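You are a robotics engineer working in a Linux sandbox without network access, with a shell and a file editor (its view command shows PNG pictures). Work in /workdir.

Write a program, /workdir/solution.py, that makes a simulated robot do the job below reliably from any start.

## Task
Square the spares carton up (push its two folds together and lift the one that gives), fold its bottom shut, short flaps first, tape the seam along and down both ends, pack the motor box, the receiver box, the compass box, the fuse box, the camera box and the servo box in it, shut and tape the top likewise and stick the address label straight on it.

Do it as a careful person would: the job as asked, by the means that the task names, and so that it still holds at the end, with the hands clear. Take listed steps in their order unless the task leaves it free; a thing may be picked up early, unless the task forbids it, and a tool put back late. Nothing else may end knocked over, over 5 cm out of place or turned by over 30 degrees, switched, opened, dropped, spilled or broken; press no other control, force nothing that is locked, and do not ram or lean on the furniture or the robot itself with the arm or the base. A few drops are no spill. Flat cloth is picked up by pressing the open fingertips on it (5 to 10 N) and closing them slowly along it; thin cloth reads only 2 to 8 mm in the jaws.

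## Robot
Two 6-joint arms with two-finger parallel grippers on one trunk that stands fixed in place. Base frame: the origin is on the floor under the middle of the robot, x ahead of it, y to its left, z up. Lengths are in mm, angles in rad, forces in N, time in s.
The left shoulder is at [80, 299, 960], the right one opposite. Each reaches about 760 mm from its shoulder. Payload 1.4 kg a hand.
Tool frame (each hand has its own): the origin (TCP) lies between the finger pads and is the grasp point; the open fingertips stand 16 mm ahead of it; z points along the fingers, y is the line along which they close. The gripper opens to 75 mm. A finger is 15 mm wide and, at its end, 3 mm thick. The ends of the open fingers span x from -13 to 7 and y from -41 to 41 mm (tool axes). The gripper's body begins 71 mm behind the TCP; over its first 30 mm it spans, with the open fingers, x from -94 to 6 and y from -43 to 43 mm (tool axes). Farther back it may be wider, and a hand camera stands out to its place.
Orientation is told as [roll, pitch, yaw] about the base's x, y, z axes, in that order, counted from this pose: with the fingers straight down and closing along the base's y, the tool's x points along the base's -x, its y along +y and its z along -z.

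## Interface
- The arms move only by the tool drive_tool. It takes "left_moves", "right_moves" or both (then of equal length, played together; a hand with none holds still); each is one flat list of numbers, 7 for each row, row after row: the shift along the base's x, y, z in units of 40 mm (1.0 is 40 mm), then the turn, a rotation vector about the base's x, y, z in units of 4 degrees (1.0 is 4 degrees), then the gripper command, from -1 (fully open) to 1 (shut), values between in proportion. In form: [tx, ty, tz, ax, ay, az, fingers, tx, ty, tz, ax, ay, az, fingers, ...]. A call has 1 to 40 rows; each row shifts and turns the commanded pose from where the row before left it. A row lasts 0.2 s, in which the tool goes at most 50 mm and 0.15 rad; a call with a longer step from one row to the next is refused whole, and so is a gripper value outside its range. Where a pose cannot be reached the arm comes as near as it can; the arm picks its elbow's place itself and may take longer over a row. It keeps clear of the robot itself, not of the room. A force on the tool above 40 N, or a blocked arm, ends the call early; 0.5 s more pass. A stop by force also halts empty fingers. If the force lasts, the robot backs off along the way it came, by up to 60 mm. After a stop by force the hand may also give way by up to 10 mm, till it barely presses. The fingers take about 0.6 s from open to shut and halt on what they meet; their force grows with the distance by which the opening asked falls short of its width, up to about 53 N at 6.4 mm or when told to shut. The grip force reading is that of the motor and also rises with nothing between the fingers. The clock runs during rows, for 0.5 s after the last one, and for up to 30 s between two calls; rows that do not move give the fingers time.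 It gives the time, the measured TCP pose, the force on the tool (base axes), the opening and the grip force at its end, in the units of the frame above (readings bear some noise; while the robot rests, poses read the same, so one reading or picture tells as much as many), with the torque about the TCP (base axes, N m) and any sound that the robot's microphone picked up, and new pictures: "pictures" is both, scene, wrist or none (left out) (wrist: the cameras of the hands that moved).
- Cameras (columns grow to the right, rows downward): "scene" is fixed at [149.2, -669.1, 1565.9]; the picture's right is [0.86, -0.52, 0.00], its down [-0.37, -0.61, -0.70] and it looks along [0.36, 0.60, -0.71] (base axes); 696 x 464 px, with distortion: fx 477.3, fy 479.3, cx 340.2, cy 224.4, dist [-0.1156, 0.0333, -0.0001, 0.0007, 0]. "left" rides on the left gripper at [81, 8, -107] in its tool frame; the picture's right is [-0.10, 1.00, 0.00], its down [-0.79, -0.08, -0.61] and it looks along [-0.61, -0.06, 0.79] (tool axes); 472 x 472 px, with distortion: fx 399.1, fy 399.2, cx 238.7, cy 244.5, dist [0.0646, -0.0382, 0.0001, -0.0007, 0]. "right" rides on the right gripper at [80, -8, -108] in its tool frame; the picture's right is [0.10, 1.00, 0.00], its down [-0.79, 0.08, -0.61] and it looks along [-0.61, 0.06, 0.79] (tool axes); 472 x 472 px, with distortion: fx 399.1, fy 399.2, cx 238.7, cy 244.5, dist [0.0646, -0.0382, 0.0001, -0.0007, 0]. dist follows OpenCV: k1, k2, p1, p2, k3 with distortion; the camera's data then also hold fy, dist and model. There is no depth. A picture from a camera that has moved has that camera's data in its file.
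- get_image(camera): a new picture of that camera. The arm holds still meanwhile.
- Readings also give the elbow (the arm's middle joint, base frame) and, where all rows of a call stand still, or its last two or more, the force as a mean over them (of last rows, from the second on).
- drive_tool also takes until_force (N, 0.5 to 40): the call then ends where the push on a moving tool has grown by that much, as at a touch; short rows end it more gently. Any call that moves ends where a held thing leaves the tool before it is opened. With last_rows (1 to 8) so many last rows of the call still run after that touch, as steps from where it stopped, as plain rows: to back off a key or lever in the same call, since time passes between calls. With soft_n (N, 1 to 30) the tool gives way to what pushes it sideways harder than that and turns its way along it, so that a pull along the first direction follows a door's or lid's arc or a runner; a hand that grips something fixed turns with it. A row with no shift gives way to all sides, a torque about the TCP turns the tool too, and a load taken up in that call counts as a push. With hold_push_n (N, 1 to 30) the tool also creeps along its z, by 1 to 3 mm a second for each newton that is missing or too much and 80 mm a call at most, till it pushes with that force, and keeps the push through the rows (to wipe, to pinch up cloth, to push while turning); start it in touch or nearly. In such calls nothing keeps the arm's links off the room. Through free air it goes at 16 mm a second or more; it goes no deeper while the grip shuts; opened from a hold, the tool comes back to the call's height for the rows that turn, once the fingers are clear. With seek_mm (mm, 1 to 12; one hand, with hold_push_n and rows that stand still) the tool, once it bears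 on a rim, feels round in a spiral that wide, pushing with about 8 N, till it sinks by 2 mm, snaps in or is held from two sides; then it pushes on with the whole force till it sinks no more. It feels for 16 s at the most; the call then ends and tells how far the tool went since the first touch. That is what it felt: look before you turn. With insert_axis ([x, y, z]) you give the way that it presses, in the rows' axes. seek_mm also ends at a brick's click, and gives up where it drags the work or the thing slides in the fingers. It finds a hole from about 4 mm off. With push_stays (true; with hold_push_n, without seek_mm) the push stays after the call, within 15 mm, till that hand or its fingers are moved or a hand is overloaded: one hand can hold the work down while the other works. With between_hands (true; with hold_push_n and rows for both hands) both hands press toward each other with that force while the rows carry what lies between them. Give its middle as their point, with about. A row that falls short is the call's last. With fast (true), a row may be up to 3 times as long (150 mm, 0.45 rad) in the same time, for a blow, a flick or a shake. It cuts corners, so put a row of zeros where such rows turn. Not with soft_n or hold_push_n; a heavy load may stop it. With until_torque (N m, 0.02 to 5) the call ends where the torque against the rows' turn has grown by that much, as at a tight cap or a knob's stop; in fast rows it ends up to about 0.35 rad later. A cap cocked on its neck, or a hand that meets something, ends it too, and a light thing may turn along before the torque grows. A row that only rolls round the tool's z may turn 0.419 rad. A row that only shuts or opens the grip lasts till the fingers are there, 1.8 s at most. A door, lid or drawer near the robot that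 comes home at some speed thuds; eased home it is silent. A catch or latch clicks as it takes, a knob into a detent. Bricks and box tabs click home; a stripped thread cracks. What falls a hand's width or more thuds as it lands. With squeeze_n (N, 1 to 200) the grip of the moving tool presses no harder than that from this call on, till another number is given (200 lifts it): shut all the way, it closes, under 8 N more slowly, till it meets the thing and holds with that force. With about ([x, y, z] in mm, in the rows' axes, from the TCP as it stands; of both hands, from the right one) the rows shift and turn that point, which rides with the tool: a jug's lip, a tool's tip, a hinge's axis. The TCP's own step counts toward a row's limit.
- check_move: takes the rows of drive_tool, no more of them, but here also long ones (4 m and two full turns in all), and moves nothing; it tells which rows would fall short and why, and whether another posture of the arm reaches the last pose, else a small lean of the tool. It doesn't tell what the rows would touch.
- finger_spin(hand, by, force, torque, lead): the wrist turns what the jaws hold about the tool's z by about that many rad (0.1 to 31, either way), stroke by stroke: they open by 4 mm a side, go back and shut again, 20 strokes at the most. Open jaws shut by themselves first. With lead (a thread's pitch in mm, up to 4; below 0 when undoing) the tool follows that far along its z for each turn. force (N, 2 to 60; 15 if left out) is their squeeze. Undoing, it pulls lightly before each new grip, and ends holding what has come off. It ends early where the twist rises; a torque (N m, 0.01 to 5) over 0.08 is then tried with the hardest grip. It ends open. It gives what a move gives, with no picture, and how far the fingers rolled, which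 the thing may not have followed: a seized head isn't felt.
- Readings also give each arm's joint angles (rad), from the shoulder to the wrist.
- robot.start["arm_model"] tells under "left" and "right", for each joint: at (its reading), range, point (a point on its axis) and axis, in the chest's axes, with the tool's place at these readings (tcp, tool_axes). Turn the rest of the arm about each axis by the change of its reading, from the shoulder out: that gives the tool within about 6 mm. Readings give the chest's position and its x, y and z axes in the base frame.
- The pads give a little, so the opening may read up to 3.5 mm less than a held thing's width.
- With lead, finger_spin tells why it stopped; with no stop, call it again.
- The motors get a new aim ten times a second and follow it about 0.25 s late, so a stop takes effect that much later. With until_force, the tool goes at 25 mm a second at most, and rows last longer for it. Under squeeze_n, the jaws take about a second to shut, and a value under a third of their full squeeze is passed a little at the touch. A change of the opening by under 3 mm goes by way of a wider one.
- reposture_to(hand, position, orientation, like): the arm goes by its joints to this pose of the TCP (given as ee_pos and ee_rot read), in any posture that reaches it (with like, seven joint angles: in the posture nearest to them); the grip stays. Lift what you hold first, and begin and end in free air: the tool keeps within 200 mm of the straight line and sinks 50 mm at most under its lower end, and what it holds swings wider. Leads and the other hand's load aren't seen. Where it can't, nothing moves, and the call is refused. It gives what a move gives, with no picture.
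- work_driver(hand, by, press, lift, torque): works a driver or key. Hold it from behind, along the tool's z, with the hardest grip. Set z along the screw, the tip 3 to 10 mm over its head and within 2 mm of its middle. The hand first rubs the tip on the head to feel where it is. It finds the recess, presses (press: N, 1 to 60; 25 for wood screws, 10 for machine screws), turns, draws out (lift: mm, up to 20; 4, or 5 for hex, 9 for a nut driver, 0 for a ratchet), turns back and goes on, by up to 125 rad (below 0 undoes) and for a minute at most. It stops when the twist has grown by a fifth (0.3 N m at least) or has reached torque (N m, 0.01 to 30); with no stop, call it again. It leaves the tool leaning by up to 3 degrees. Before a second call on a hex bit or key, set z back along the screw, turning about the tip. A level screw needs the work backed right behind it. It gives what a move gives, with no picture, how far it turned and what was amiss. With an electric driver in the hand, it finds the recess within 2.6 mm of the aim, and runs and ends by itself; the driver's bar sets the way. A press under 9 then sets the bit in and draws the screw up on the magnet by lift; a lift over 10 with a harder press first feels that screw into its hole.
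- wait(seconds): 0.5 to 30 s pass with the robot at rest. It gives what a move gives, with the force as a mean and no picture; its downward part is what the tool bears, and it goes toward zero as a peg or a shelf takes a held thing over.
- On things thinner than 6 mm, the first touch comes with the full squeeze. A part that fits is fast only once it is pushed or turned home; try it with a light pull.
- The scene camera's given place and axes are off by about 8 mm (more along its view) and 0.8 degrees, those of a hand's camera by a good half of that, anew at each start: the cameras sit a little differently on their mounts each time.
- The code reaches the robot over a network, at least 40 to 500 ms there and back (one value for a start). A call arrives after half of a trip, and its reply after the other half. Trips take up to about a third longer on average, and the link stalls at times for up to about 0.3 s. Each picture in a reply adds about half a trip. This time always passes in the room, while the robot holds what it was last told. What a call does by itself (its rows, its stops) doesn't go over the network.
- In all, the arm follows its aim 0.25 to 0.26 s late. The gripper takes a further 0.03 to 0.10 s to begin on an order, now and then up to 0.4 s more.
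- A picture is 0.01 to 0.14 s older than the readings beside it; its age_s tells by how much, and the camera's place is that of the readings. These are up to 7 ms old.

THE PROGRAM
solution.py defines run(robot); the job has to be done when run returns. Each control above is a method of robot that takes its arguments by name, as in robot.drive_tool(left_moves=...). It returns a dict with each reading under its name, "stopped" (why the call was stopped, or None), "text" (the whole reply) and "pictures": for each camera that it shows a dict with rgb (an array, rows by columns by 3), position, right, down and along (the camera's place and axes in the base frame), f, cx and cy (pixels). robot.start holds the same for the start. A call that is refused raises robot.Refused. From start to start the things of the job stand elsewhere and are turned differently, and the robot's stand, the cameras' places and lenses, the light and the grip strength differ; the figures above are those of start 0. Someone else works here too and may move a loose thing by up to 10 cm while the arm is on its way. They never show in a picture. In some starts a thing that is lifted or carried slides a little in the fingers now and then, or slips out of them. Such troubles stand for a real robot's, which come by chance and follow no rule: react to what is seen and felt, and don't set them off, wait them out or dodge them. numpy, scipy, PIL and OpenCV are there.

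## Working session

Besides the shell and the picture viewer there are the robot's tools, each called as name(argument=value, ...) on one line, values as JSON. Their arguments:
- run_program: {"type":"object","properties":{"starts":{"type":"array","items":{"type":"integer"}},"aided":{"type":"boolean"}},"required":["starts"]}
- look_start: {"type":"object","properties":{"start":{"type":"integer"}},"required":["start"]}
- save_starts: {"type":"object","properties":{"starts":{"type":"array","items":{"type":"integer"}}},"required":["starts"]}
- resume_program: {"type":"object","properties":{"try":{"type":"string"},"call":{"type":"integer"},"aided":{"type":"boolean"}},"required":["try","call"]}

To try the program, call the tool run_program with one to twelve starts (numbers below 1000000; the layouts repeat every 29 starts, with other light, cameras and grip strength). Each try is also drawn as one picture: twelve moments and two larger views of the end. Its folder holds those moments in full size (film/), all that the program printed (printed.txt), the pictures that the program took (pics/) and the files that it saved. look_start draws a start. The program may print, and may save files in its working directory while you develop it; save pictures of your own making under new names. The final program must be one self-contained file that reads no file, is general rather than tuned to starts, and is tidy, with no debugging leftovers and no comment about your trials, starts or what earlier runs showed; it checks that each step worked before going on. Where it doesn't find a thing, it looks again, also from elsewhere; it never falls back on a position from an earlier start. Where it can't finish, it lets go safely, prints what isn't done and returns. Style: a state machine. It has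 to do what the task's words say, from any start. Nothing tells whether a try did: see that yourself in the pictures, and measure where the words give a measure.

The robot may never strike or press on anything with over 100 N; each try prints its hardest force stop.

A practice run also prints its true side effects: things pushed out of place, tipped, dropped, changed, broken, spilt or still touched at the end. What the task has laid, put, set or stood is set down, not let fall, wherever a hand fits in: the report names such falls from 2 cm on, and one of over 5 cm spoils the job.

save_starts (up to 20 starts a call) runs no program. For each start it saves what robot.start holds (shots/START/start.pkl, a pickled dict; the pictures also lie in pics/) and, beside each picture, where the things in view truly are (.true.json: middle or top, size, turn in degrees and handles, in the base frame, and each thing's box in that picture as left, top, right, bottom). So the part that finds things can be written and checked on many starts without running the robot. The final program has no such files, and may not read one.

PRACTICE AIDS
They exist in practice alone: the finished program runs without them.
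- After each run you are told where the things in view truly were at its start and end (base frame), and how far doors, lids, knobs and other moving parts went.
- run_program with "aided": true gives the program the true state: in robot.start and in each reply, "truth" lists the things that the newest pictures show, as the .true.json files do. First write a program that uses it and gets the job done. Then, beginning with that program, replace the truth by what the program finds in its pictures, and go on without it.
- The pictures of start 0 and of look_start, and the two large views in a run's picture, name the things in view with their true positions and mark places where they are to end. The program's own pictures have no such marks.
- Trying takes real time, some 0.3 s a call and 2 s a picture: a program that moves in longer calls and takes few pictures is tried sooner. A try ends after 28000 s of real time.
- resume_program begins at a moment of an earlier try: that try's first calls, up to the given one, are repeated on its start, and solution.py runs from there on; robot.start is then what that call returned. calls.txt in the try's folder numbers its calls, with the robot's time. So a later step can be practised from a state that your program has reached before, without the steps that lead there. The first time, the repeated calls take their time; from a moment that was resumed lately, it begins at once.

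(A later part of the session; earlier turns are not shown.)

```bash
cd /workdir && cat src/a_core.py
```

```text
"""Erects, packs, tapes and labels the spares carton with two soft arms. Lengths in mm, forces in N."""
from collections import Counter
from contextlib import suppress
from dataclasses import dataclass, field, replace
from functools import cached_property
from itertools import product

import cv2
import numpy as np
from numpy import cos, sin, radians as rad
from numpy.linalg import norm
from scipy.ndimage import map_coordinates
from scipy.optimize import least_squares
from scipy.spatial.transform import Rotation

# ---------------------------------------------------------------- geometry

X, Y, Z = np.eye(3)
SIDE = {'left': 1.0, 'right': -1.0}
OTHER = {'left': 'right', 'right': 'left'}
TABLE = 740.0


class Trouble(Exception):
    """A step did not work out."""


def vec(*values):
    return np.array(values, float)


def unit(v):
    return np.asarray(v, float) / norm(v)


def turn(rotvec):
    return Rotation.from_rotvec(rotvec).as_matrix()


def turn_of(matrix):
    return Rotation.from_matrix(matrix).as_rotvec()


def heading(degrees):
    return vec(cos(rad(degrees)), sin(rad(degrees)), 0)


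def bearing(v):
    return np.degrees(np.arctan2(v[1], v[0]))


def wrap(degrees, period=360):
    return (degrees + period / 2) % period - period / 2


def swing(start, toward, degrees):
    """The direction `start` turned by so many degrees toward the perpendicular direction `toward`."""
    return start * cos(rad(degrees)) + toward * sin(rad(degrees))


def frame(z, x):
    z = unit(z)
    x = unit(x - z * (x @ z))
    return np.column_stack([x, np.cross(z, x), z])


def pointing(course, dip, roll=0.0):
    """Tool axes with the fingers along a bearing and dipped below level; without roll the camera hangs underneath."""
    z, x = (swing(heading(course), -Z, dip + more) for more in (0, 90))
    return frame(z, swing(x, np.cross(z, x), roll))


def about(axis, angles):
    """Rotation matrices about a coordinate axis, for an array of angles."""
    i, j = (axis + 1) % 3, (axis + 2) % 3
    out = np.zeros(np.shape(angles) + (3, 3))
    out[..., axis, axis] = 1
    out[..., i, i] = out[..., j, j] = cos(angles)
    out[..., j, i] = sin(angles)
    out[..., i, j] = -sin(angles)
    return out


CUBE = np.array(list(product((-1.0, 1.0), repeat=3)))
LATTICE = np.array(list(product(np.linspace(-1, 1, 7), repeat=3)))
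GLOBE = np.array([swing(heading(a), Z, e) for a in range(9, 360, 18) for e in (-89, -45, -1, 1, 45, 89)])


@dataclass
class Block:
    """A cuboid: its middle, its axes as columns, its half sizes, its colour and the radii by which it is rounded."""
    middle: np.ndarray
    axes: np.ndarray
    half: np.ndarray
    tint: str = ''
    radii: tuple = ()

    def distance(self, points):
        over = abs((points - self.middle) @ self.axes) - self.half
        return norm(np.maximum(over, 0), axis=-1) + np.minimum(over.max(-1), 0)

    def corners(self):
        local = np.sign(GLOBE) * (self.half - self.radii) + GLOBE * self.radii if self.radii else CUBE * self.half
        return self.middle + local @ self.axes.T

    def hides(self, eye, points):
        start, rays = (eye - self.middle) @ self.axes, (points - eye) @ self.axes + 1e-9
        near, far = np.sort([(-self.half - start) / rays, (self.half - start) / rays], axis=0)
        return np.maximum(near.max(-1), 0) < np.minimum(far.min(-1), 1 - 2 / norm(rays, axis=-1))


def block(middle, size, tint='', radii=()):
    return Block(vec(*middle), np.eye(3), vec(*size) / 2, tint, radii)


# ---------------------------------------------------------------- the arms

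JOINT_LOW = vec(-2.55, -1.536, 0.44, -1.536, -1.536, -2.059)
JOINT_HIGH = vec(2.55, 2.059, 3.054, 1.536, 1.536, 2.059)
STIFFNESS = vec(80, 80, 80, 10, 10, 10) * 1000
FRICTION = rad([0.2, 0.33, 0.42, 0.2, 0.3, 0.25])
STRIDE = vec(450, 450, 400, 260, 200, 150)
FLANGE = np.array([[0, 0, 1], [0, 1, 0], [-1, 0, 0.]])
FINGERS_DOWN = np.diag([-1.0, 1.0, -1.0])
TIP = vec(-3, 0, 16)
TRUNK = [block((0, 0, 832), (344, 910, 104)), *(block((60, 300 * sign, 920), (140, 130, 70)) for sign in (1, -1))]
FINGER_BALLS = [(x, y, z, r) for z, y, r, xs in [(12, 1, 4, (-9, 3)), (-4, 2, 6, (-16, -7, 1)), (-22, 4, 8, (-25, -13, -1)),
                                                 (-42, 7, 11, (-38, -21, -4)), (-63, 13, 14, (-80, -55, -31, -7))] for x in xs]


class Chain:
    """The links of an arm, given the errors of its six joint readings, of its foot's place and of its foot's tilt."""

    def __init__(self, side, errors=np.zeros(11)):
        self.side, self.offsets = side, errors[..., :6]
        self.foot = vec(60, 300 * SIDE[side], 960) + errors[..., 6:9]
        self.stand = about(0, errors[..., 9]) @ about(1, errors[..., 10])

    def links(self, q):
        """Places and axes of the shoulder, elbow, both wrist joints and the tool, for one or many postures."""
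        q = np.moveaxis(q + self.offsets, -1, 0)
        base = self.stand @ about(2, q[0])
        upper = base @ about(1, q[1])
        fore = upper @ about(1, q[2] - np.pi / 2)
        wrist = fore @ about(1, q[3])
        hand = wrist @ about(2, q[4]) @ about(0, q[5])
        axes = [upper, fore, wrist, hand, hand @ FLANGE]
        places = [self.foot + base @ vec(20, 0, 0)]
        for matrix, step in zip(axes, [(0, 0, 264), (245, 0, 60), (74, 0, 0), (166.35, 0, -44)]):
            places.append(places[-1] + matrix @ vec(*step))
        return places, axes

    def tool(self, q):
        places, axes = self.links(q)
        return places[-1], axes[-1]

    def posture(self, place, axes):
        """The joint readings for one or many tool poses, and the margin to the arm's limits (below zero: out of reach)."""
        w = np.moveaxis((place - 166.35 * axes[..., 2] - 44 * axes[..., 0] - self.foot) @ self.stand, -1, 0)
        yaw = np.arctan2(w[1], w[0])
        m = np.moveaxis(about(2, -yaw) @ self.stand.T @ axes @ FLANGE.T, (-2, -1), (0, 1))
        pitch = (np.arctan2(-m[2, 0], m[0, 0]) + 2) % (2 * np.pi) - 2
        r, z = np.hypot(w[0], w[1]) - 20 - 74 * cos(pitch), w[2] + 74 * sin(pitch)
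        upper, fore, reach = 264.0, np.hypot(245, 60), np.hypot(r, z)
        bend = np.arccos(np.clip((reach ** 2 - upper ** 2 - fore ** 2) / (2 * upper * fore), -1, 1))
        shoulder = np.arctan2(r, z) - np.arctan2(fore * sin(bend), upper + fore * cos(bend))
        elbow = bend + np.arctan2(60, 245)
        q = np.stack([yaw, shoulder, elbow, pitch - shoulder - elbow + np.pi / 2,
                      np.arcsin(np.clip(m[1, 0], -1, 1)), np.arctan2(-m[1, 2], m[1, 1])], -1) - self.offsets
        return q, np.minimum(joint_margin(q), (upper + fore - reach - 4) / 100)

    def torques(self, q, point, force):
        """What the joints must give, in one or many postures, for a force that is exerted at a point of the tool frame."""
        places, axes = self.links(q)
        spot, level = places[-1] + axes[-1] @ point, axes[0][..., 1]
        joints = zip([self.foot, *places[:4], places[3]], [Z, level, level, level, axes[2][..., 2], axes[3][..., 0]])
        return np.stack([np.cross(shaft, spot - pivot) @ force for pivot, shaft in joints], -1)

    def balls(self, q, opening, extra=()):
        """Balls (middles, radii) that cover the arm, and what it holds, in each of the postures q."""
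        hand = [(x, s * (opening / 2 + y), z, r) for x, y, z, r in FINGER_BALLS for s in (1, -1)]
        hand += [(x, y, -85, 16) for x in (-78, -44, -10) for y in (-28, 28)]
        hand += [(-44, 0, z, 31) for z in (-110, -145, -180)]
        hand += [(x, 8 * SIDE[self.side], -112, r) for x, r in [(5, 7), (25, 7), (45, 7), (65, 7), (86, 18)]]
        groups = [[(0, 0, z, r) for z, r in [(60, 50), (120, 34), (160, 34), (200, 34), (264, 52)]],
                  [(x, 0, 60, r) for x, r in [(35, 42), (95, 30), (140, 30), (185, 30), (245, 44)]],
                  [(40, 0, 45, 30), (74, 0, 65, 36)], [], hand + list(extra)]
        groups = [np.reshape(group, (-1, 4)) for group in groups]
        middles = [place[:, None] + group[:, :3] @ matrix.swapaxes(1, 2)
                   for place, matrix, group in zip(*self.links(np.atleast_2d(q)), groups)]
        return np.concatenate(middles, 1), np.concatenate(groups)[:, 3]


def joint_margin(q):
    return np.minimum(q - JOINT_LOW, JOINT_HIGH - q).min(-1)


@dataclass
class Aim:
    """Where a tool is to be, how far it is open, the force that it is to exert at a point of its frame, and how fast it may come."""
    place: np.ndarray
    axes: np.ndarray
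    opening: float = 0.0
    force: np.ndarray = field(default_factory=lambda: np.zeros(3))
    point: np.ndarray = field(default_factory=lambda: TIP)
    speed: float = np.inf

    @staticmethod
    def at(spot, axes, opening=0.0, force=(0, 0, 0), point=TIP):
        return Aim(spot - axes @ point, axes, opening, vec(*force), point)

    @staticmethod
    def touching(spot, normal, axes, press=0.0, opening=0.0):
        """The fingertips' foremost corner on a surface with the given outward normal."""
        x, y, _ = normal @ axes
        return Aim.at(spot, axes, opening, -press * normal, TIP - vec(8 * np.clip(3 * x, -1, 1), 2 * y + opening / 2 * np.clip(10 * y, -1, 1), 0))

    @property
    def spot(self):
        return self.place + self.axes @ self.point

    def shifted(self, by):
        return replace(self, place=self.place + by, force=np.zeros(3))

    def backed(self, distance):
        return self.shifted(-distance * self.axes[:, 2])

    def opened(self, opening):
        return replace(self, opening=opening)

    def pushing(self, force):
        return replace(self, force=force)

    def gently(self):
        return replace(self, speed=25)

    def toward(self, goal, share):
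        axes = turn(turn_of(goal.axes @ self.axes.T) * share) @ self.axes
        start = self.place + self.axes @ goal.point
        return Aim.at(start + (goal.spot - start) * share, axes, goal.opening,
                      self.force + (goal.force - self.force) * share, goal.point)


@dataclass
class Load:
    """What a hand holds: its weight, its centre of mass and balls that cover it, in the tool frame."""
    weight: float = 0.0
    middle: np.ndarray = field(default_factory=lambda: np.zeros(3))
    balls: tuple = ()


class Arm:
    """One arm: its readings, what it was last told, and its chain of links as drawn and as it truly is."""

    def __init__(self, side, reply):
        self.side = side
        self.chain = self.nominal = Chain(side)
        self.load = Load()
        self.read(reply)
        self.adopt_reading()

    def read(self, reply):
        a, s = reply[self.side + '_joint angles'], -SIDE[self.side]
        self.joints = vec(s * a[0], a[1], a[3], a[4], -s * (a[5] - np.pi / 2), s * a[6])
        self.read_pose = (vec(*reply[self.side + '_ee_pos']),
                          Rotation.from_euler('xyz', reply[self.side + '_ee_rot']).as_matrix() @ FINGERS_DOWN)
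        self.force = vec(*reply[self.side + '_ft_force'])
        self.width = reply[self.side + '_width']
        self.squeeze = reply[self.side + '_grip_force']

    def adopt_reading(self, stopped=True):
        """Goes on from where the arm is. After a stop the robot takes the measured pose as its command."""
        self.aim, self.wanted, self.drag = self.now(), self.joints, np.zeros(6)
        self.told = self.read_pose if stopped else self.nominal.tool(self.motors(self.aim)[0])

    def now(self):
        return self.aim_of(self.joints, 0.0 if self.squeeze > 3 else self.width)

    def aim_of(self, q, opening):
        return Aim(*self.chain.tool(q), opening)

    def posture(self, aim):
        return self.chain.posture(aim.place, aim.axes)[0]

    def motors(self, aim):
        """The joint command with which the soft arm rests at the aim, and its margin to the limits."""
        q, margin = self.chain.posture(aim.place, aim.axes)
        loads = [(aim.point, aim.force), (self.load.middle, self.load.weight * Z)]
        command = q + sum(self.chain.torques(q, point, force) / STIFFNESS for point, force in loads if force.any())
        return command, np.minimum(margin, joint_margin(command))

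    def step(self, aim):
        """The shift and turn that take the arm on to the aim, with a lead against its joints' friction."""
        q = self.motors(aim)[0]
        self.drag = np.clip(self.drag + q - self.wanted, -FRICTION, FRICTION)
        place, axes = self.nominal.tool(np.clip(q + self.drag, JOINT_LOW + 0.005, JOINT_HIGH - 0.005))
        step = np.r_[place - self.told[0], turn_of(axes @ self.told[1].T)]
        self.told, self.wanted, self.aim = (place, axes), q, aim
        return step

    def learn_droop(self, share):
        """Takes a share of what the hand lacks of its aim, in free air, into the commands from now on."""
        aim, now = self.aim_of(self.posture(self.aim), 0), self.now()
        shift, angle = aim.place - now.place, turn_of(aim.axes @ now.axes.T)
        if norm(shift) > 10 and (self.force + self.load.weight * Z) @ unit(shift) < -6:
            raise Trouble(f'the {self.side} hand has met something')
        self.told = self.told[0] - share * shift, turn(-share * angle) @ self.told[1]

    def reached(self):
        """Where the aim's spot has truly got to."""
        return replace(self.now(), point=self.aim.point).spot

    def margin(self, aim):
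        """How far the command for an aim stays from the joints' limits and from the trunk; below zero it cannot be given."""
        q, margin = self.motors(aim)
        middles, radii = self.nominal.balls(q, aim.opening)
        room = np.min([(b.distance(middles) - radii)[:, 5:].min(1) for b in TRUNK], 0)
        return np.minimum(margin, room.reshape(np.shape(margin)) / 100)

    def room(self, aim, blocks):
        """How far the arm stays from its limits and, but for its fingers, from the table and the blocks."""
        middles, radii = self.chain.balls(self.posture(aim), aim.opening)
        gaps = np.min([middles[..., 2] - TABLE, *(b.distance(middles) for b in blocks)], 0) - radii
        return np.minimum(150 * self.margin(aim), gaps[:, radii > 10].min(1))

    def eased(self, aim, most=45, margin=0.04):
        """The aim, pitched about its spot by as little as brings it within reach."""
        axis, tried = np.cross(Z, heading(np.degrees(self.posture(aim)[0]))), []
        for degrees in sorted(range(-most, most + 1), key=abs):
            pitched = Aim.at(aim.spot, turn(axis * rad(degrees)) @ aim.axes, aim.opening, aim.force, aim.point)
            tried.append((self.margin(pitched), pitched))
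            if tried[-1][0] >= margin:
                break
        return max(tried, key=lambda pair: pair[0])[1]


class Mover:
    """Drives both arms along straight lines or along planned ways round the things on the table."""

    def __init__(self, robot):
        self.robot = robot
        self.arms = {side: Arm(side, robot.start) for side in SIDE}
        self.left, self.right = self.arms['left'], self.arms['right']
        self.random = np.random.default_rng(0)
        self.heard = []

    def obstacles(self):
        return TRUNK

    def send(self, **arguments):
        reply = self.robot.drive_tool(**arguments)
        for arm in self.arms.values():
            arm.read(reply)
        self.heard += (reply.get('heard') or '').replace(',', ' ').split()
        return reply

    def play(self, rows, **options):
        """Sends rows of aims (one dict by side for each row), forty to a call."""
        moves = {side + '_moves': [] for side in rows[0]}
        for row in rows:
            steps = {side: self.arms[side].step(aim) for side, aim in row.items()}
            parts = 1 + int(max(max(norm(step[:3]) / 49, norm(step[3:]) / 0.148) for step in steps.values()))
            for side, step in steps.items():
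                moves[side + '_moves'] += np.r_[step[:3] / 40 / parts, step[3:] / rad(4) / parts, 1 - row[side].opening / 37.5].tolist() * parts
        for first in range(0, max(map(len, moves.values())), 40 * 7):
            reply = self.send(**{key: numbers[first:first + 40 * 7] for key, numbers in moves.items()}, **options)
            if reply['stopped'] or 'out of reach' in reply['text']:
                for side in rows[0]:
                    self.arms[side].adopt_reading(reply['stopped'])
                raise Trouble('a move ended early: ' + str(reply['stopped'] or 'out of reach'))

    def rows_for(self, side, start, goal, speed):
        """How many rows a hand needs from one aim to the next, as a real number."""
        arm = self.arms[side]
        places, axes = arm.nominal.tool([arm.motors(start.toward(goal, share))[0] for share in np.linspace(0, 1, 5)])
        shift = norm(np.diff(places, axis=0), axis=1).max()
        angle = norm(turn_of(axes[1:] @ axes[:-1].swapaxes(1, 2)), axis=1).max()
        return 4 * max(shift / (min(speed, goal.speed) * 0.2), angle / min(0.135, 0.04 + speed / 1800))

    def move(self, speed=120, rest=0, squeeze=None, **ways):
        """Moves hands straight from aim to aim; two ways of equal length keep in step at every aim."""
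        ways = {side: [self.arms[side].aim, *(way if isinstance(way, list) else [way])] for side, way in ways.items()}
        costs = {side: np.array([self.rows_for(side, a, b, speed) + 1e-3 for a, b in zip(way, way[1:])])
                 for side, way in ways.items()}
        if len({len(way) for way in ways.values()}) == 1:
            costs = dict.fromkeys(ways, np.max(list(costs.values()), 0))
        count = int(max(cost.sum() for cost in costs.values())) + 1
        rows = [{} for _ in range(count)]
        for side, way in ways.items():
            marks = np.r_[0, np.cumsum(costs[side])]
            for row, t in zip(rows, np.interp(np.arange(1, count + 1) / count, marks / marks[-1], range(len(way)))):
                i = min(int(t), len(way) - 2)
                row[side] = way[i].toward(way[i + 1], t - i)
        self.play(rows + rows[-1:] * rest, **({'squeeze_n': squeeze} if squeeze else {}))

    def fingers(self, side, opening, rest=2, squeeze=None):
        self.move(rest=rest, squeeze=squeeze, **{side: self.arms[side].aim.opened(opening)})

    def gaps(self, side, q, opening, blocks, laden=True):
        """For each posture and each ball of an arm, its distance from the table, the blocks and the other arm; and the radii."""
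        arm, other = self.arms[side], self.arms[OTHER[side]]
        middles, radii = arm.chain.balls(q, opening, arm.load.balls if laden else ())
        gap = middles[..., 2] - TABLE
        for b in blocks:
            gap = np.minimum(gap, b.distance(middles))
        (theirs,), sizes = other.chain.balls(other.posture(other.aim), other.aim.opening, other.load.balls)
        squares = (middles ** 2).sum(-1)[..., None] - 2 * middles @ theirs.T + (theirs ** 2).sum(-1)
        return (np.minimum(gap, (np.sqrt(abs(squares)) - sizes - 12).min(-1)) - radii)[:, 1:], radii[1:]

    def slack(self, side, aims, blocks, laden=False):
        """For each aim, the room that the arm keeps from its limits and from the blocks; thin parts need less of it."""
        arm = self.arms[side]
        q, margin = arm.chain.posture(np.array([aim.place for aim in aims]), np.array([aim.axes for aim in aims]))
        room, within = 150 * margin, margin > 0
        gaps, radii = self.gaps(side, q[within], aims[0].opening, blocks, laden)
        room[within] = np.minimum(room[within], (gaps * (0.7 + 8 / radii)).min(1))
        return room

    def roomy(self, side, aim, blocks=(), most=30):
        """The aim, turned about its spot by as little as keeps the arm well within its limits and clear of the blocks."""
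        arm, best = self.arms[side], np.zeros(3)
        for scale in most * 0.4 ** np.arange(3):
            turns = best + scale * LATTICE
            turns = turns[norm(turns, axis=1) <= most]
            room = arm.room(Aim.at(aim.spot, turn(rad(turns)) @ aim.axes, aim.opening, aim.force, aim.point), blocks)
            best = turns[np.argmax(np.minimum(room, 14) + 2 * np.minimum(room, 6) - norm(turns, axis=1) / 3)]
        return Aim.at(aim.spot, turn(rad(best)) @ aim.axes, aim.opening, aim.force, aim.point)

    def plan(self, side, goal, room=28):
        """A way in joint space to the goal that keeps clear of everything known: two random trees, then short cuts."""
        arm, blocks = self.arms[side], self.obstacles()
        low, high = np.maximum(JOINT_LOW + 0.1, vec(-1.4, -0.7, 0.7, -9, -9, -9)), np.minimum(JOINT_HIGH - 0.1, vec(1.4, 1.3, 9, 9, 9, 9))
        ends = np.array([arm.posture(arm.aim), arm.posture(goal)])
        scale = np.maximum(STRIDE, 250 * (arm.load.weight > 2))
        at_ends = self.gaps(side, ends, goal.opening, blocks)[0]

        def free(a, b):
            q = np.linspace(a, b, int(norm((b - a) * scale) / 14) + 2)
            from_ends = norm((q[:, None] - ends) * scale, axis=-1)
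            needed = np.minimum(room, (at_ends - 42 / room + room / 230 * from_ends[..., None]).min(1))
            return all((self.gaps(side, q[k::3], goal.opening, blocks)[0] >= needed[k::3]).all() for k in range(min(3, len(q))))

        way = list(ends) if free(*ends) else None
        trees = [[[ends[0]]], [[ends[1]]]]
        for attempt in range(500 if way is None else 0):
            centre = ends[0] + (ends[1] - ends[0]) * self.random.choice([0, 1, self.random.random()])
            spread = self.random.uniform(15, 90 + attempt)
            q = np.clip(centre + spread * (self.random.normal(size=6) - vec(0, 0.6, 0.4, 0, 0, 0)) / scale, low, high)
            reached = []
            for tree in trees:
                branch = min(tree, key=lambda path: norm((path[-1] - q) * scale))
                if free(branch[-1], q):
                    tree.append(branch + [q])
                    reached.append(branch)
            if len(reached) == 2:
                way = reached[0] + [q] + reached[1][::-1]
                break
        if way is None and room > 7:
            return self.plan(side, goal, room // 2)
        if way is None:
            raise Trouble(f'no free way for the {side} arm')
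        for _ in range(40):
            if len(way) > 2:
                i, j = sorted(self.random.choice(len(way) - 1, 2, replace=False))
                a, b = (way[k] + (way[k + 1] - way[k]) * self.random.choice([end, self.random.random()]) for k, end in [(i, 0), (j, 1)])
                if free(a, b):
                    way = way[:i + 1] + [a, b] + way[j + 1:]
                    way = way[:1] + [q for before, q in zip(way, way[1:]) if norm(q - before) > 1e-9]
        steps = [q for a, b in zip(way, way[1:]) for q in np.linspace(a, b, int(norm((b - a) * scale) / 45) + 2)[1:]]
        return [arm.aim_of(q, goal.opening) for q in steps[:-1]] + [goal]

    def travel(self, **goals):
        """Takes the hands through free air to their goals, one after the other."""
        for side, goal in goals.items():
            if self.arms[side].margin(goal) < 0:
                raise Trouble(f'a place is out of reach of the {side} arm')
            self.move(speed=220, rest=2, **{side: self.plan(side, goal)})
            self.arms[side].learn_droop(0.6)

    def home_in(self, *sides):
        """Makes up for what hands in free air still lack of their aims."""
        for _ in range(2):
            astray = {side: self.arms[side].aim for side in sides if norm(self.arms[side].reached() - self.arms[side].aim.spot) > 1.5}
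            for side in astray:
                self.arms[side].learn_droop(0.9)
            if astray:
                self.move(rest=1, **astray)
```

```bash
cd /workdir && cat src/d_bench.py
```

```text
from c_sight import *  # build: skip


# ---------------------------------------------------------------- finding, taking and setting down

SURVEY = [(210, 470, 940, -20, 50, -60), (200, 440, 910, -50, 50, -30), (490, 250, 1020, -70, 60, 40), (430, 70, 940, 0, 80, 20),
          (280, 100, 880, -50, 60, -30), (340, 200, 910, 50, 50, 30), (220, 510, 970, -40, 70, -20)]
ON_TABLE = vec(30, 30, 0, 0, 0, 20)
SQUEEZE = {'left': 16, 'right': 200}
CARRY_HEIGHT = {'left': 45, 'right': 130}
FLAT_HEIGHT, FLAT_SHEAR = TABLE + 6.1, 2.2
HAUNTS = [(Thing('sheet', vec(720, 30, TABLE), np.eye(3)), (160, 280), 15),
          (Carton('carton', vec(450, 80, FLAT_HEIGHT), turn(-Z * np.pi / 2), FLAT_SHEAR), (250, 250), 180),
          (Thing('gun', vec(600, -330, TABLE + 29), np.eye(3)), (220, 220), 50),
          (Thing('feeder', vec(500, -450, TABLE + 75), np.eye(3)), (250, 200), 50),
          *((Thing(name, vec(490, 290, TABLE), np.eye(3)), (300, 330), 180) for name in BOXES)]


def mirrored(side, x, y, z, course, dip, roll):
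    """An open hand's aim, given as for the left hand."""
    return Aim.at(vec(x, y * SIDE[side], z), pointing(course * SIDE[side], dip, roll * SIDE[side]), 75)


def doubt_of(thing):
    """How far a thing on the table may be from a guess, in each of its ways to vary."""
    if thing.name != 'carton':
        return ON_TABLE
    if thing.shear < 5:
        return np.r_[ON_TABLE, [0.3] * 9]
    if thing.lying:
        return np.r_[ON_TABLE, 15, [2] * 8]
    return np.r_[30, 0.5, 30, 0, 20, 0, 8, [2] * 4, np.where(thing.flaps[4:] > 75, 3, 12)]


@dataclass
class Hold:
    """A thing in a hand: how it lay before, and how it is gripped."""
    lay: Thing
    grip: Grip


class Bench(Mover):
    """Keeps track of where the things are, looks for them and moves them about."""

    def __init__(self, robot):
        super().__init__(robot)
        self.sight = Sight()
        self.things = {'unknown': Thing('unknown', TABLE * Z, np.eye(3))}
        self.held = {}
        self.guesses = []
        self.casts = {camera: [] for camera in DOUBTS}
        self.surveyed = [View(camera, picture, self.arms, self.casts[camera]) for camera, picture in robot.start['pictures'].items()]

    def obstacles(self, *but):
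        return [*TRUNK, *(b for name, thing in self.things.items() if name not in but for b in thing.blocks)]

    def rest(self, *sides):
        self.travel(**{side: mirrored(side, 290, 400, 990, -15, 62, 0) for side in sides if side not in self.held})

    def view(self, camera):
        view = View(camera, self.robot.get_image(camera=camera)['pictures'][camera], self.arms, self.casts[camera])
        view.settle(self.sight.errors)
        return view

    def gaze(self, side, target, distance, dips=(35, 65), afresh=False):
        """A picture from the nearest pose (or, afresh, from any) in which a hand's camera has the target in free view."""
        arm, blocks = self.arms[side], self.obstacles()
        point = MOUNTS[side][0] + distance * swing(Z, -X, 23)
        aims = [Aim.at(target, pointing(bearing(target - arm.chain.foot) + course, dip, roll) @ about(1, rad(23)), 75, point=point)
                for course, dip, roll in self.random.uniform((-90, dips[0], -90), (90, dips[1], 90), (700, 3))]
        eyes = np.array([aim.place + aim.axes @ MOUNTS[side][0] for aim in aims])
        hidden = sum(b.hides(target, eyes) for thing in self.things.values() if norm(thing.middle - target) > 60 for b in thing.blocks)
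        effort = self.random.uniform(0, 5, len(aims)) if afresh else self.effort(side, aims)
        self.travel(**{side: aims[np.argmax(np.minimum(self.slack(side, aims, blocks), 25) - 20 * (hidden > 0) - effort)]})
        return self.view(side)

    def effort(self, side, aims):
        """Roughly the seconds that it takes to get to each aim."""
        arm = self.arms[side]
        q = arm.chain.posture(np.array([aim.place for aim in aims]), np.array([aim.axes for aim in aims]))[0]
        return 1.5 * norm(q - arm.joints, axis=1)

    def look_round(self, askew):
        """Takes pictures of the whole table with both hands."""
        self.travel(right=mirrored('right', *SURVEY[-1]))
        for side in SIDE:
            for pose in SURVEY:
                self.travel(**{side: self.arms[side].eased(mirrored(side, *pose + vec(0, 0, 0, askew, 0, 0)))})
                self.surveyed.append(self.view(side))
        self.surveyed.append(self.view('scene'))

    def search(self, views, reaches):
        """Looks for every thing all over its part of the table; gives those that show well."""
        found = {}
        for thing, span, degrees in HAUNTS:
            shun = [b for other in found.values() for b in other.blocks]
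            for askew in (0, 25, -25):
                guess = self.sight.seek(thing, views, span, degrees, shun)
                if thing.name == 'sheet':
                    support = max(self.sight.showing(guess, view) for view in views)
                else:
                    finding, = self.sight.fit(views, [(guess.slid(guess.middle, askew), doubt_of(guess))], found.values(), reaches)
                    guess, support = finding.thing, finding.support
                if support > 0.5:
                    found[thing.name] = guess
                    break
        return found

    def take_stock(self):
        """Finds the things in the survey's pictures, and from them the errors of the arms and the cameras."""
        views, sight = self.surveyed, Sight()
        self.sight = sight
        by_camera = {camera: [view for view in views if view.camera == camera] for camera in DOUBTS}
        for side in SIDE:
            sight.find_tips(side, by_camera[side])
        for view in views:
            view.settle(sight.errors)
        known = [thing for thing in self.search(by_camera['scene'], (5, 3, 3)).values() if thing.name != 'sheet']
        if not known:
            raise Trouble('nothing shows in the scene camera')
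        for side in SIDE:
            sight.align(side, by_camera[side], known)
        sight.fit(views, [(thing, doubt_of(thing)) for thing in known], reaches=(16, 12, 8, 5), calibrate=True)
        found = self.search(views, (16, 12, 8, 5, 3))
        missing = [thing.name for thing, *_ in HAUNTS if thing.name not in found]
        if missing:
            raise Trouble('not found: ' + ', '.join(missing))
        carton = found['carton']
        found['carton'] = max([carton, carton.slid(carton.place, 180)], key=lambda guess: slit_contrast(guess, views))
        findings = sight.fit(views, [(thing, doubt_of(thing)) for thing in found.values()], reaches=(8, 5, 3, 3), calibrate=True)
        self.things = {finding.thing.name: finding.thing for finding in findings}
        for side, arm in self.arms.items():
            arm.chain = true_chain(side, sight.errors[side])
            arm.aim = arm.aim_of(arm.wanted, arm.aim.opening)

    def locate(self, views, guesses, spans=(0, 40, 130), enough=0.7):
        """The best fit to the views at or near one of the guesses at a thing, or None; it is kept as the thing's place."""
        others = [thing for name, thing in self.things.items() if name != guesses[0].name]

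        def fitted(start, *reaches):
            return self.sight.fit(views, [(start, doubt_of(start))], others, (*reaches, 8, 5, 3, 3))[0]

        for span in spans:
            best = max(fitted(self.sight.seek(guess, views, (span, span), span / 2) if span else guess, 24, 16, 12) for guess in guesses)
            for x, y, degrees in self.random.normal(size=(6, 3)) * (4, 4, 1.5):
                if 0.5 < best.support < 0.96:
                    best = max(best, fitted(best.thing.slid(best.thing.middle + (x, y, 0), degrees)))
            if best.support > enough and best.count > 12 and best.doubt[:3].max() < 4:
                self.things[best.thing.name] = best.thing
                return best.thing

    def find(self, side, name, views=()):
        """Looks for a thing in the given pictures, and then from other places."""
        known = self.things[name]
        found = views and self.locate(views, [known], (0, 40))
        for attempt in range(4):
            if found:
                return found
            found = self.locate([self.gaze(side, known.middle, 280, afresh=attempt > 0), self.view('scene')], [known], (0, 130, 250))
        raise Trouble(f'the {name} is not to be seen')

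    def expect(self, carton, *others):
        """Notes how the carton should come out of a step, and how else it might."""
        self.things['carton'], self.guesses = carton, [carton, *others]

    def find_carton(self):
        """Measures the carton with all three cameras, unless nothing has happened to it since it was last measured."""
        views = []
        for enough, spans in [(0.86, (0, 40)), (0.75, (0, 40, 130)), (0.7, (0, 40, 130, 250))]:
            if self.guesses:
                views = [*views[-3:], *(self.gaze(side, self.guesses[0].place, 340, afresh=bool(views)) for side in SIDE), self.view('scene')]
                if self.locate(views, self.guesses, spans, enough):
                    self.guesses = []
        if self.guesses:
            raise Trouble('the carton does not look as it should')
        return self.things['carton']

    def above(self, side, aim, height):
        return self.arms[side].eased(aim.backed(20).shifted(height * Z))

    def best_grip(self, side, thing, grips):
        """Of grips with their drawbacks, the best one: the room that it has, the thing named to suit it, and the grip."""
        options = [(like, grip, drawback) for like in thing.likes() for grip, drawback in grips]
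        aims = [grip.on(like, 75) for like, grip, _ in options]
        slack = self.slack(side, aims, self.obstacles(thing.name))
        best = np.argmax(2 * np.minimum(slack, 7) + np.minimum(slack, 18) / 2 - self.effort(side, aims) - [option[2] for option in options])
        return slack[best], *options[best][:2]

    def pick(self, side, name, grips):
        """Goes over a thing, makes sure that it still lies there, grips it and lifts it."""
        arm = self.arms[side]
        for _ in range(4):
            slack, thing, grip = self.best_grip(side, self.things[name], grips)
            if slack < 1:
                raise Trouble(f'no room to grip the {name}')
            self.travel(**{side: self.above(side, grip.on(thing, 75), 45)})
            self.things[name] = thing
            seen = self.find(side, name, [self.view(side)])
            aim = grip.on(seen, 75)
            over = self.above(side, aim, 45)
            if norm(over.place - arm.aim.place) < 15 and norm(turn_of(over.axes @ arm.aim.axes.T)) < 0.25:
                break
        else:
            raise Trouble(f'the {name} does not stay in its place')
        self.move(speed=90, rest=1, **{side: [self.above(side, aim, 25), aim.toward(over, 0.2), aim.gently()]})
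        self.fingers(side, 0, 3, SQUEEZE[side])
        if abs(arm.width - grip.width) > 6:
            self.fingers(side, min(arm.width + 14, 75))
            self.move(**{side: over.opened(arm.aim.opening)})
            raise Trouble(f'the {name} is not squarely in the jaws')
        self.held[side], arm.load = Hold(self.things.pop(name), grip.squared()), grip.squared().load(name)
        self.move(speed=70, **{side: [arm.eased(arm.aim.shifted(20 * Z), 4), self.above(side, arm.aim, CARRY_HEIGHT[side])]})
        self.regard_hold(side)

    def check_hold(self, side):
        hold = self.held[side]
        if abs(self.arms[side].width - hold.grip.width) > 8:
            raise Trouble(f'the {hold.lay.name} has slipped out of the jaws')

    def regard_hold(self, side, *cameras):
        """Measures how the held thing sits in the jaws; it may have slid or pivoted. Further cameras take their bearings from the carton."""
        arm, hold = self.arms[side], self.held[side]
        self.check_hold(side)
        views, across = [self.view(camera) for camera in (side, 'scene', *cameras)], abs(hold.grip.axes[:, 1])
        doubt, findings = np.r_[8 - (7 - arm.load.weight) * across, 0.7 + 4 * across], []
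        marks = {'carton': (self.things['carton'], np.zeros(15))} if cameras else {}
        others = [thing for name, thing in self.things.items() if name not in marks]
        for pivots in [(0, 6, -6), (16, -16), (30, -30, 50, -50)]:
            for pivot in pivots:
                guess = replace(hold.grip, axes=hold.grip.axes @ about(1, rad(pivot))).thing(hold.lay.name, arm.now())
                finding = self.sight.fit(views, [(guess, doubt), *marks.values()], others, (28, 18, 12, 8, 5, 3, 3))[0]
                grip = Grip.of(finding.thing, arm.now(), hold.grip.width)
                findings.append((finding.support - min(norm(turn_of(grip.axes @ hold.grip.axes.T)), 0.2) * 0.8, grip))
            worth, grip = max(findings, key=lambda pair: pair[0])
            if worth > 0.75:
                break
        if worth > 0.62:
            hold.grip, arm.load = grip, grip.load(hold.lay.name)
        return hold.grip

    def put(self, side, goal):
        """Sets the held thing down in the given pose and takes the hand off it."""
        arm = self.arms[side]
        self.travel(**{side: self.above(side, self.held[side].grip.on(goal), CARRY_HEIGHT[side])})
        aim = self.regard_hold(side).on(goal)
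        self.move(speed=70, **{side: [arm.eased(aim.shifted(10 * Z)), arm.eased(aim.shifted(-2 * Z), margin=0.01).gently()]})
        self.release(side, goal, 75)
        self.move(**{side: self.above(side, arm.aim, 45)})

    def release(self, side, thing, opening):
        arm = self.arms[side]
        arm.load, self.things[thing.name] = Load(), thing
        del self.held[side]
        with suppress(Trouble):
            self.move(rest=1, **{side: arm.aim})
        self.fingers(side, opening, 3)
```

```bash
cd /workdir && sed -n 1,330p src/e_job.py
```

```text
from d_bench import *  # build: skip


# ---------------------------------------------------------------- the job

FLAT_PLACE, WORK_PLACE, LYING_PLACE, PACK_PLACE, LABEL_PLACE = np.array([(435, -15, 0), (440, -25, 0), (460, 30, 0), (440, 45, 0), (435, 40, 0)])
SEAM = 125.0
WORK_ZONES = [block((435, 0, TABLE), (470, 500, 400)), block((425, 0, TABLE), (230, 590, 400))]
BOX_LINE = 310.0
AGAIN_FROM = {'open_carton': 'square_carton', 'fetch_gun': 'fold_long_flaps', 'tape_seam': 'fold_long_flaps', 'stick_label': 'peel_label'}
# Each box's place in the carton (along the seam, away from the robot, over the floor), where it is gripped and how the hand leans.
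SLOTS = {'compass': (-32, 26, 0, 9, 11, 4), 'servo': (25, 26, 0, -10, 2, 4), 'fuse': (-30, -32, 0, 11, 11, -4),
         'receiver': (28, -32, 0, -12, 2, -4), 'camera': (0, 26, 27, 0, 5, 4), 'motor': (0, -31, 24, 0, 5, -6)}


def table_of(x, xs, rows):
    return [np.interp(x, xs, column) for column in zip(*rows)]


def gun_grip(lean, at, camera):
    return Grip(vec(at, 33, -5), frame(swing(-Z, X, lean), camera), 22)


CARRYING_GRIP, TAPING_GRIP = gun_grip(22, -195, -X), gun_grip(7, -184, X)


def box_grips(name):
    """Grips from above on a box, with their drawbacks; the more the hand leans, the farther it reaches."""
    size, grips = BOXES[name][0], []
    for quarter, lean, skew in product((0, 1), (0, 15, 30, 42, 48, 53), (0, -14, 14)):
        ahead = heading(90 * quarter + skew)
        place = -ahead * np.interp(lean, (0, 42, 53), (0, 7, size[quarter] / 2 - 2)) + max(size[2] - 4 - lean / 10, 22, lean - 25) * Z
        if size[1 - quarter] < 52 or not skew:
            drawback = lean / 15 + max(lean - 42, 0) / 3 + abs(skew) / 3 + size[1 - quarter] / 5
            grips.append((Grip(place, frame(swing(-Z, ahead, lean), -ahead), size[1 - quarter]), drawback))
    return grips


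def slot(carton, name):
    """A box in its place in the carton."""
    along, away, height = SLOTS[name][:3]
    top, seam, far = carton.lid()
    return Thing(name, top + along * seam + away * far + (height - 96) * Z, np.column_stack([seam, -far, Z]))


def packing_grip(name):
    size, (offset, lean, aside) = BOXES[name][0], SLOTS[name][3:]
    return Grip(vec(offset + 3, 0, size[2]), frame(swing(-Z, -X, lean), X), size[1])


def least_roll(carton):
    """The roll from which the left hand can turn the carton by a quarter; at 90 its fingers are side by side."""
    return np.interp(carton.seam, (103, 124), (28, 64 if carton.lying else 50))


def flap_aim(carton, wall, angle, axes, press=0.0, radius=64.0, aside=0.0):
    """The fingertips on the outer face (pressing below zero: the inner face) of a wall's upper flap."""
    middle, out, _, height = carton.wall(wall)
    hinge, face = middle + CARD / 2 * out + height * Z + aside, swing(out, Z, angle) * (-1 if press < 0 else 1)
    return Aim.touching(hinge + radius * swing(Z, -out, angle) + 2 * face, face, axes, abs(press))


class Job(Bench):
    """The state machine: each state does one step, checks it and names the next state."""

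    def __init__(self, robot):
        super().__init__(robot)
        self.visits, self.failures = Counter(), Counter()
        self.end = 'bottom'
        self.packed = []
        self.spread = False
        self.gun_home = self.gun_park = self.front = self.label_skew = None

    def run(self, state='survey'):
        while state:
            try:
                state = self.enter(state)
            except (Trouble, self.robot.Refused) as trouble:
                print(f'{state}: {trouble}')
                state = self.recover(state)

    def enter(self, state):
        self.visits[state, self.end] += 1
        if self.visits[state, self.end] > 24:
            raise Trouble('no headway')
        return getattr(self, state)()

    def recover(self, state):
        """Lets go safely after a step has failed, and names the state from which to try it again, if any."""
        self.failures[state, self.end] += 1
        carton = self.things.get('carton')
        if carton:
            self.guesses = self.guesses or [carton]
            self.things['carton'] = carton if carton.lying else carton.folded(long=0)
        for _ in range(3):
            for step, side in product((self.back_off, self.empty_hand, self.rest), reversed(SIDE)):
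                with suppress(Trouble, self.robot.Refused):
                    step(side)
            if not self.held:
                break
        if not self.held and self.failures[state, self.end] <= (8 if state in ('clear_boxes', 'pack') else 3):
            return AGAIN_FROM.get(state, state)
        print(f'Not done: {state.replace("_", " ")} (at the {self.end} of the carton) and all that follows it.')

    def back_off(self, side):
        """Draws a hand straight out of wherever it has got to; the tape gun goes far enough to tear its tape."""
        arm = self.arms[side]
        now = replace(arm.now(), opening=arm.aim.opening if side in self.held else max(arm.aim.opening, min(arm.width + 8, 75)))
        rises = (130, 170) if arm.load.weight > 2 else (10, 30, 80, 130, 170)
        aims = [arm.eased(now.backed(back).shifted(rise * Z)) for back, rise in product((0, 20, 50, 90, 130), rises)]
        slack = [self.slack(side, [now.toward(aim, share) for share in np.arange(1, 7) / 6], self.obstacles(), True) for aim in aims]
        worth = [np.minimum(room, 0).mean() + min(room[-1], 70) / 4 - norm(aim.place - now.place) / 30 for room, aim in zip(slack, aims)]
        self.move(speed=80, rest=1, **{side: [now, aims[np.argmax(worth)]]})
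        self.home_in(side)

    def empty_hand(self, side):
        """Puts a held thing back where it lay; one that has slipped out is taken to lie under the hand."""
        if side in self.held:
            lay = self.held[side].lay
            try:
                self.check_hold(side)
            except Trouble:
                return self.release(side, lay.slid(self.arms[side].aim.place, 0), 75)
            self.put(side, lay)

    # ------------------------------------------------------------ making room

    def survey(self):
        self.look_round((0, 15, -15)[len(self.surveyed) // 15 % 3])
        self.take_stock()
        self.gun_home = self.things['gun']
        self.front = min(b.corners()[:, 0].min() + 25 * (name == 'carton') for name in ('carton', 'gun', *BOXES) for b in self.things[name].blocks)
        return 'park_gun'

    def parking(self):
        """A pose for the tape gun that is out of the way, and in which it can be taken with either grip."""
        gun, blocks = self.gun_home, self.obstacles('gun')
        tried = []
        for x, y, degrees in self.random.uniform((self.front + 40, -520, -130), (600, -300, 130), (2500, 3)):
            goal = gun.slid((x, y), degrees)
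            middles, radii = goal.balls()
            room = min(*((b.distance(middles) - radii).min() for b in (*WORK_ZONES, *self.things['feeder'].blocks[:1])),
                       middles[:-3, 0].min() - self.front, middles[:-3, 1].min() + 580)
            if room > 0:
                tried.append((goal, room))
        if not tried:
            raise Trouble('no room for the tape gun')
        slack = [self.slack('right', [grip.on(goal, 75).shifted(rise * Z) for goal, _ in tried], blocks + more) for rise in (0, 30)
                 for grip, more in [(CARRYING_GRIP, []), (TAPING_GRIP, standing(WORK_PLACE, SEAM, 0).blocks[:8])]]
        worth = [min(room / 2, ease, 18) + min(room, 80) / 20 - norm(turn_of(goal.axes @ gun.axes.T)) for (goal, room), ease in zip(tried, np.min(slack, 0))]
        return tried[np.argmax(worth)][0]

    def park_gun(self):
        self.gun_park = self.parking()
        self.pick('right', 'gun', [(CARRYING_GRIP, 0)])
        self.put('right', self.gun_park)
        return 'clear_boxes'

    def free_spot(self, name, grip):
        """A pose for the held box that is out of the way, and from which it can be packed."""
        blocks = self.obstacles()
        others = np.array([thing.place for thing in self.things.values()])
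        spots = self.random.uniform((max(self.front + 40, 280), BOX_LINE + 5, TABLE), (590, 530, TABLE), (1200, 3))
        room = np.minimum(norm(spots[:, None] - others, axis=-1).min(1) - 78, np.min([b.distance(spots) for b in blocks], 0) - 48)
        goals = [Thing(name, spot, about(2, self.random.uniform(0, 7))) for spot in spots[room > 0]]
        if not goals:
            raise Trouble(f'no room for the {name} box')
        room = np.minimum(room[room > 0], self.slack('left', [grip.on(goal, 75) for goal in goals], blocks))
        blocks += standing(PACK_PLACE, SEAM, 90).blocks
        later = np.max([self.slack('left', [packing_grip(name).on(goal.slid(goal.place, degrees), 75) for goal in goals], blocks)
                        for degrees in (0, 180)], 0)
        edge = [norm(goal.place[:2] - (410, 380)) for goal in goals]
        return goals[np.argmax(3 * np.minimum(room, 8) + np.minimum(room, 18) / 2 + np.clip(later, 0, 15) + np.divide(edge, 50))]

    def restage(self, name):
        """Moves a box out of the way, to where it is easy to take; or first the neighbour that hems it in."""
        box = self.things[name]
        names = sorted((other for other in BOXES if other in self.things), key=lambda other: norm(self.things[other].place - box.place))
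        name = next((other for other in names if self.best_grip('left', self.things[other], box_grips(other))[0] > 2), name)
        self.pick('left', name, box_grips(name))
        self.put('left', self.free_spot(name, self.held['left'].grip))

    def clear_boxes(self):
        in_way = [name for name in BOXES if self.things[name].place[1] < BOX_LINE]
        if not in_way:
            self.expect(self.things['carton'])
            return 'centre_carton'
        self.restage(min(in_way, key=lambda name: norm(self.things[name].place - self.left.chain.foot)))
        return 'clear_boxes'

    def centre_carton(self):
        """Slides the flat carton under two fingertips till it lies straight between the arms."""
        carton = self.find_carton()
        angle = wrap(-90 - bearing(carton.axes[:, 0]))
        if norm((FLAT_PLACE - carton.place)[:2]) < 20 and abs(angle) < 7:
            return 'open_carton'
        angle = np.clip(angle, -60, 60)
        limit = min(self.things['sheet'].at(0, y, 0)[0] for y in (-210, 210)) - 20
        poses = [carton]
        for share, turned in [(0.5, 0), (1, 0.2), (1, 0.4), (1, 0.6), (1, 0.8), (1, 1)]:
            pose = carton.slid(carton.place + share * (FLAT_PLACE - carton.place), turned * angle)
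            poses.append(pose.slid(pose.place - X * max(0, *(b.corners()[:, 0].max() - limit for b in pose.blocks)), 0))
        ways = {}
        for side, arm in self.arms.items():
            local = (100 * SIDE[side] * heading(90 - angle / 2) + np.clip(390 - carton.place[0], 0, 60) * heading(-angle / 2) + 4 * Z) @ carton.axes
            spots = [pose.at(*local) for pose in poses]
            aims = [arm.eased(Aim.touching(spot, Z, pointing(bearing(spot - arm.chain.foot), 62)), margin=0.25) for spot in spots]
            pulls = [2 * (b - a) / max(norm(b - a), 8) for a, b in zip(spots[:1] + spots, spots)]
            ways[side] = [aims[0].shifted(10 * Z), aims[0].pushing(-Z).gently(), *(aim.pushing(pull - 4.5 * Z) for aim, pull in zip(aims, pulls)), aims[-1], aims[-1].shifted(40 * Z)]
        self.travel(**{side: way[0].shifted(30 * Z) for side, way in ways.items()})
        self.expect(poses[-1], poses[3], carton)
        self.move(speed=70, **ways)
        return 'centre_carton'

    # ------------------------------------------------------------ squaring

    def beside_fold(self, along, height, tilt, force=(0, 0, 0), ahead=0.0):
        """Fingertips by the lying carton, measured from the middle of the wall that it lies on; they point rightward by `tilt`."""
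        carton = self.things['carton']
        u, v, _ = carton.axes.T
        spot = vec(*carton.wall('front')[0][:2], TABLE + height) + along * u
        return Aim.at(spot, frame(swing(-Z, u, tilt) + ahead * v, -v), 0, force, vec(0, 0, 16))

    def sheared(self, shear):
        carton = self.things['carton']
        u, _, w = carton.axes.T
        return replace(carton, place=carton.wall('front')[0] + 80 * swing(u, w, shear), shear=shear)

    def open_carton(self):
        """Pushes the two folds together and lifts the left one, which breaks the creases."""
        u = self.things['carton'].axes[:, 0]

        def pinch(angle, press, gap=0.0, height=0.0, rock=0.0):
            along, rise = 110 - 220 * cos(rad(angle)), 220 * sin(rad(angle))
            line, down = unit((270 - along) * u - rise * Z), -2 * Z * (height == 0)
            return (self.beside_fold(along - 2 - gap, rise + height, max(25, 5 + 0.45 * angle) - rock, press * line + down * (angle == 0)),
                    self.beside_fold(273 + gap, height, min(5, 50 - 0.85 * angle), down - press * (line @ u) * u))

        def follow(speed, *steps):
            self.move(speed=speed, **dict(zip(SIDE, map(list, zip(*(pinch(*step) for step in steps))))))

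        self.travel(**dict(zip(SIDE, pinch(0, 0, 18, 20))))
        self.expect(*(self.sheared(shear) for shear in (15, FLAT_SHEAR, 40)))
        follow(25, (0, 0, 14, 1), (0, 0, 14), (0, 0))
        follow(70, (0, 18), (8, 18))
        for more in (0, 2, 4):
            follow(70, (10, 25), (10, 25, 0, 0, 17), (13, 24), (18, 18 + more), (24, 13 + more), (30, 10 + more), (38, 7.5))
            if norm(self.left.reached() - self.right.reached()) < 375:
                break
            follow(70, (25, 5), (12, 10))
        else:
            follow(60, (0, 8), (0, 0))
            raise Trouble('the folds do not give')
        follow(80, (48, 6), (60, 4.5), (75, 3.5), (90, 3), (90, 0), (75, 0), (60, 0), (45, 0), (30, 0), (22, 0), (22, 0, 40, 25))
        return 'square_carton'

    def square_carton(self):
        """Stands the end walls up and folds them well past square, so that they spring back to square."""
        carton = self.find_carton()
        if carton.shear < 7:
            return 'centre_carton'
        if carton.shear > 70:
            return 'stand_carton'
        u = carton.axes[:, 0]

        def astride(angle, push=0.0, press=0.0, off=0.0):
            """One fingertip on the right wall and one on or over the top, with the fold between them."""
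            fold = 110 * X + 3 * Z + 160 * swing(X, Z, angle) + (4 + off) * swing(X, Z, angle / 2)
            tilt = np.interp(angle, (75, 100, 136), (35, 27, 19))
            tip = fold - 23 * swing(X, Z, max(angle, 55)) + 25 * swing(-X, Z, tilt)
            return self.beside_fold(tip[0], tip[2], -tilt, push * swing(u, Z, angle + 90) - press * Z, 0.6).opened(50)

        stop = self.beside_fold(-116, 1, 42, -2 * Z)
        self.travel(left=stop.backed(35).shifted(-8 * u), right=astride(carton.shear, off=55))
        self.expect(*(self.sheared(shear) for shear in (85, 55, 20)))
        self.move(speed=70, left=[stop.shifted(6 * Z - 10 * u), stop.gently()], right=[astride(carton.shear, off=20), astride(carton.shear)])
        self.move(speed=70, right=[astride(angle, *table_of(angle, (75, 104), [(3, 0), (1.5, 9)])) for angle in np.linspace(carton.shear + 5, 104, 9)])
        self.move(left=[stop.shifted(-5 * u), stop.backed(90), self.left.eased(stop.backed(200))])
        self.move(speed=18, rest=5, right=[astride(112, 0.5, 7.5), astride(120, 0, 6.5), astride(128, 0, 6.5), astride(136, 0, 8)])
        self.move(speed=70, right=[*(astride(angle) for angle in (136, 123, 110)), astride(90, off=10), astride(85, off=60)])
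        return 'square_carton'

    # ------------------------------------------------------------ turning the carton

    def clamp(self, side, carton, roll, press, gap=0.0):
        """A hand on an end wall. The right one's shut fingers are a pivot; the left one's open fingers keep the carton square and roll it."""
        out = SIDE[side] * heading(carton.seam)
        spot = carton.place + (113 + gap) * out + max(TABLE + 64 - carton.place[2], 0) / 2 * Z
        if side == 'right':
            course, dip = table_of(carton.seam, (55, 90, 125), [(15, 31), (28, 20), (40, 22)])
            return self.roomy(side, Aim.touching(spot, out, pointing(carton.seam - course, dip, 60), press), carton.blocks)
        aside, leans = swing(heading(carton.seam - 90), -Z, roll), np.arange(12, 50, 2)
        aims = [Aim.at(spot + 8 * sin(rad(lean)) * out, frame(swing(-out, aside, lean), aside), 64, -press * out) for lean in leans]
        room = [self.left.room(aim, carton.blocks).item() for aim in aims]
        return aims[np.argmax(np.minimum(room, 14) + 2 * np.minimum(room, 6) - abs(leans - 26) / 3)]

    def carry(self, way, outcomes):
        """Takes the carton between the hands through a way of poses, each paired with the left hand's roll."""
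        self.travel(**{side: self.clamp(side, *way[0], 0, 20 + abs(way[0][0].shear - 90) / 2) for side in SIDE})
        self.home_in(*SIDE)
        self.expect(*outcomes)
        self.move(speed=50, **{side: [self.clamp(side, *way[0], press) for press in (0, 7.5)] for side in SIDE})
        for steps in (way[1:2], way[2:]):
            if abs(norm(self.left.reached() - self.right.reached()) - 228) > 22:
                raise Trouble('the carton is not between the fingertips')
            self.move(speed=70, rest=1, **{side: [self.clamp(side, *step, 7.5) for step in steps] for side in SIDE})
        self.move(speed=50, **{side: [self.clamp(side, *way[-1], 0, gap) for gap in (0, 22)] for side in SIDE})

    def tumble(self, carton, goal):
        """Lifts the carton, rolls it by a quarter turn away from the robot and sets it down as the goal."""
        roll = least_roll(carton)
        way = [(carton, roll)]
        for share, lift in [(0, 15), (0.25, 15), (0.5, 15), (0.75, 15), (1, 15), (1, -2)]:
            pose = replace(carton, shear=90.0).slid(carton.place + share * (goal.place - carton.place), share * (goal.seam - carton.seam))
            way.append((pose.rolled(90 * share).lifted(lift), roll + 90 * share))
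        self.carry(way, [goal, carton.slid(goal.place, goal.seam - carton.seam), carton])

    def stand_carton(self):
        """Stands the lying carton up: at first on its top flaps, later on its taped bottom."""
        if not self.find_carton().lying:
            return 'fold_short_flaps' if self.end == 'bottom' else 'spread_flaps'
        seam, place, lower = (92, WORK_PLACE, 0) if self.end == 'bottom' else (SEAM - 3, PACK_PLACE, 90)
        self.tumble(self.shift(LYING_PLACE, seam, 60), standing(place, SEAM + 1, lower))
        return 'stand_carton'

    def lay_carton(self):
        """Lays the carton on its side, the open top toward the robot."""
        carton = self.find_carton()
        if carton.lying:
            self.end, self.spread = 'top', False
```

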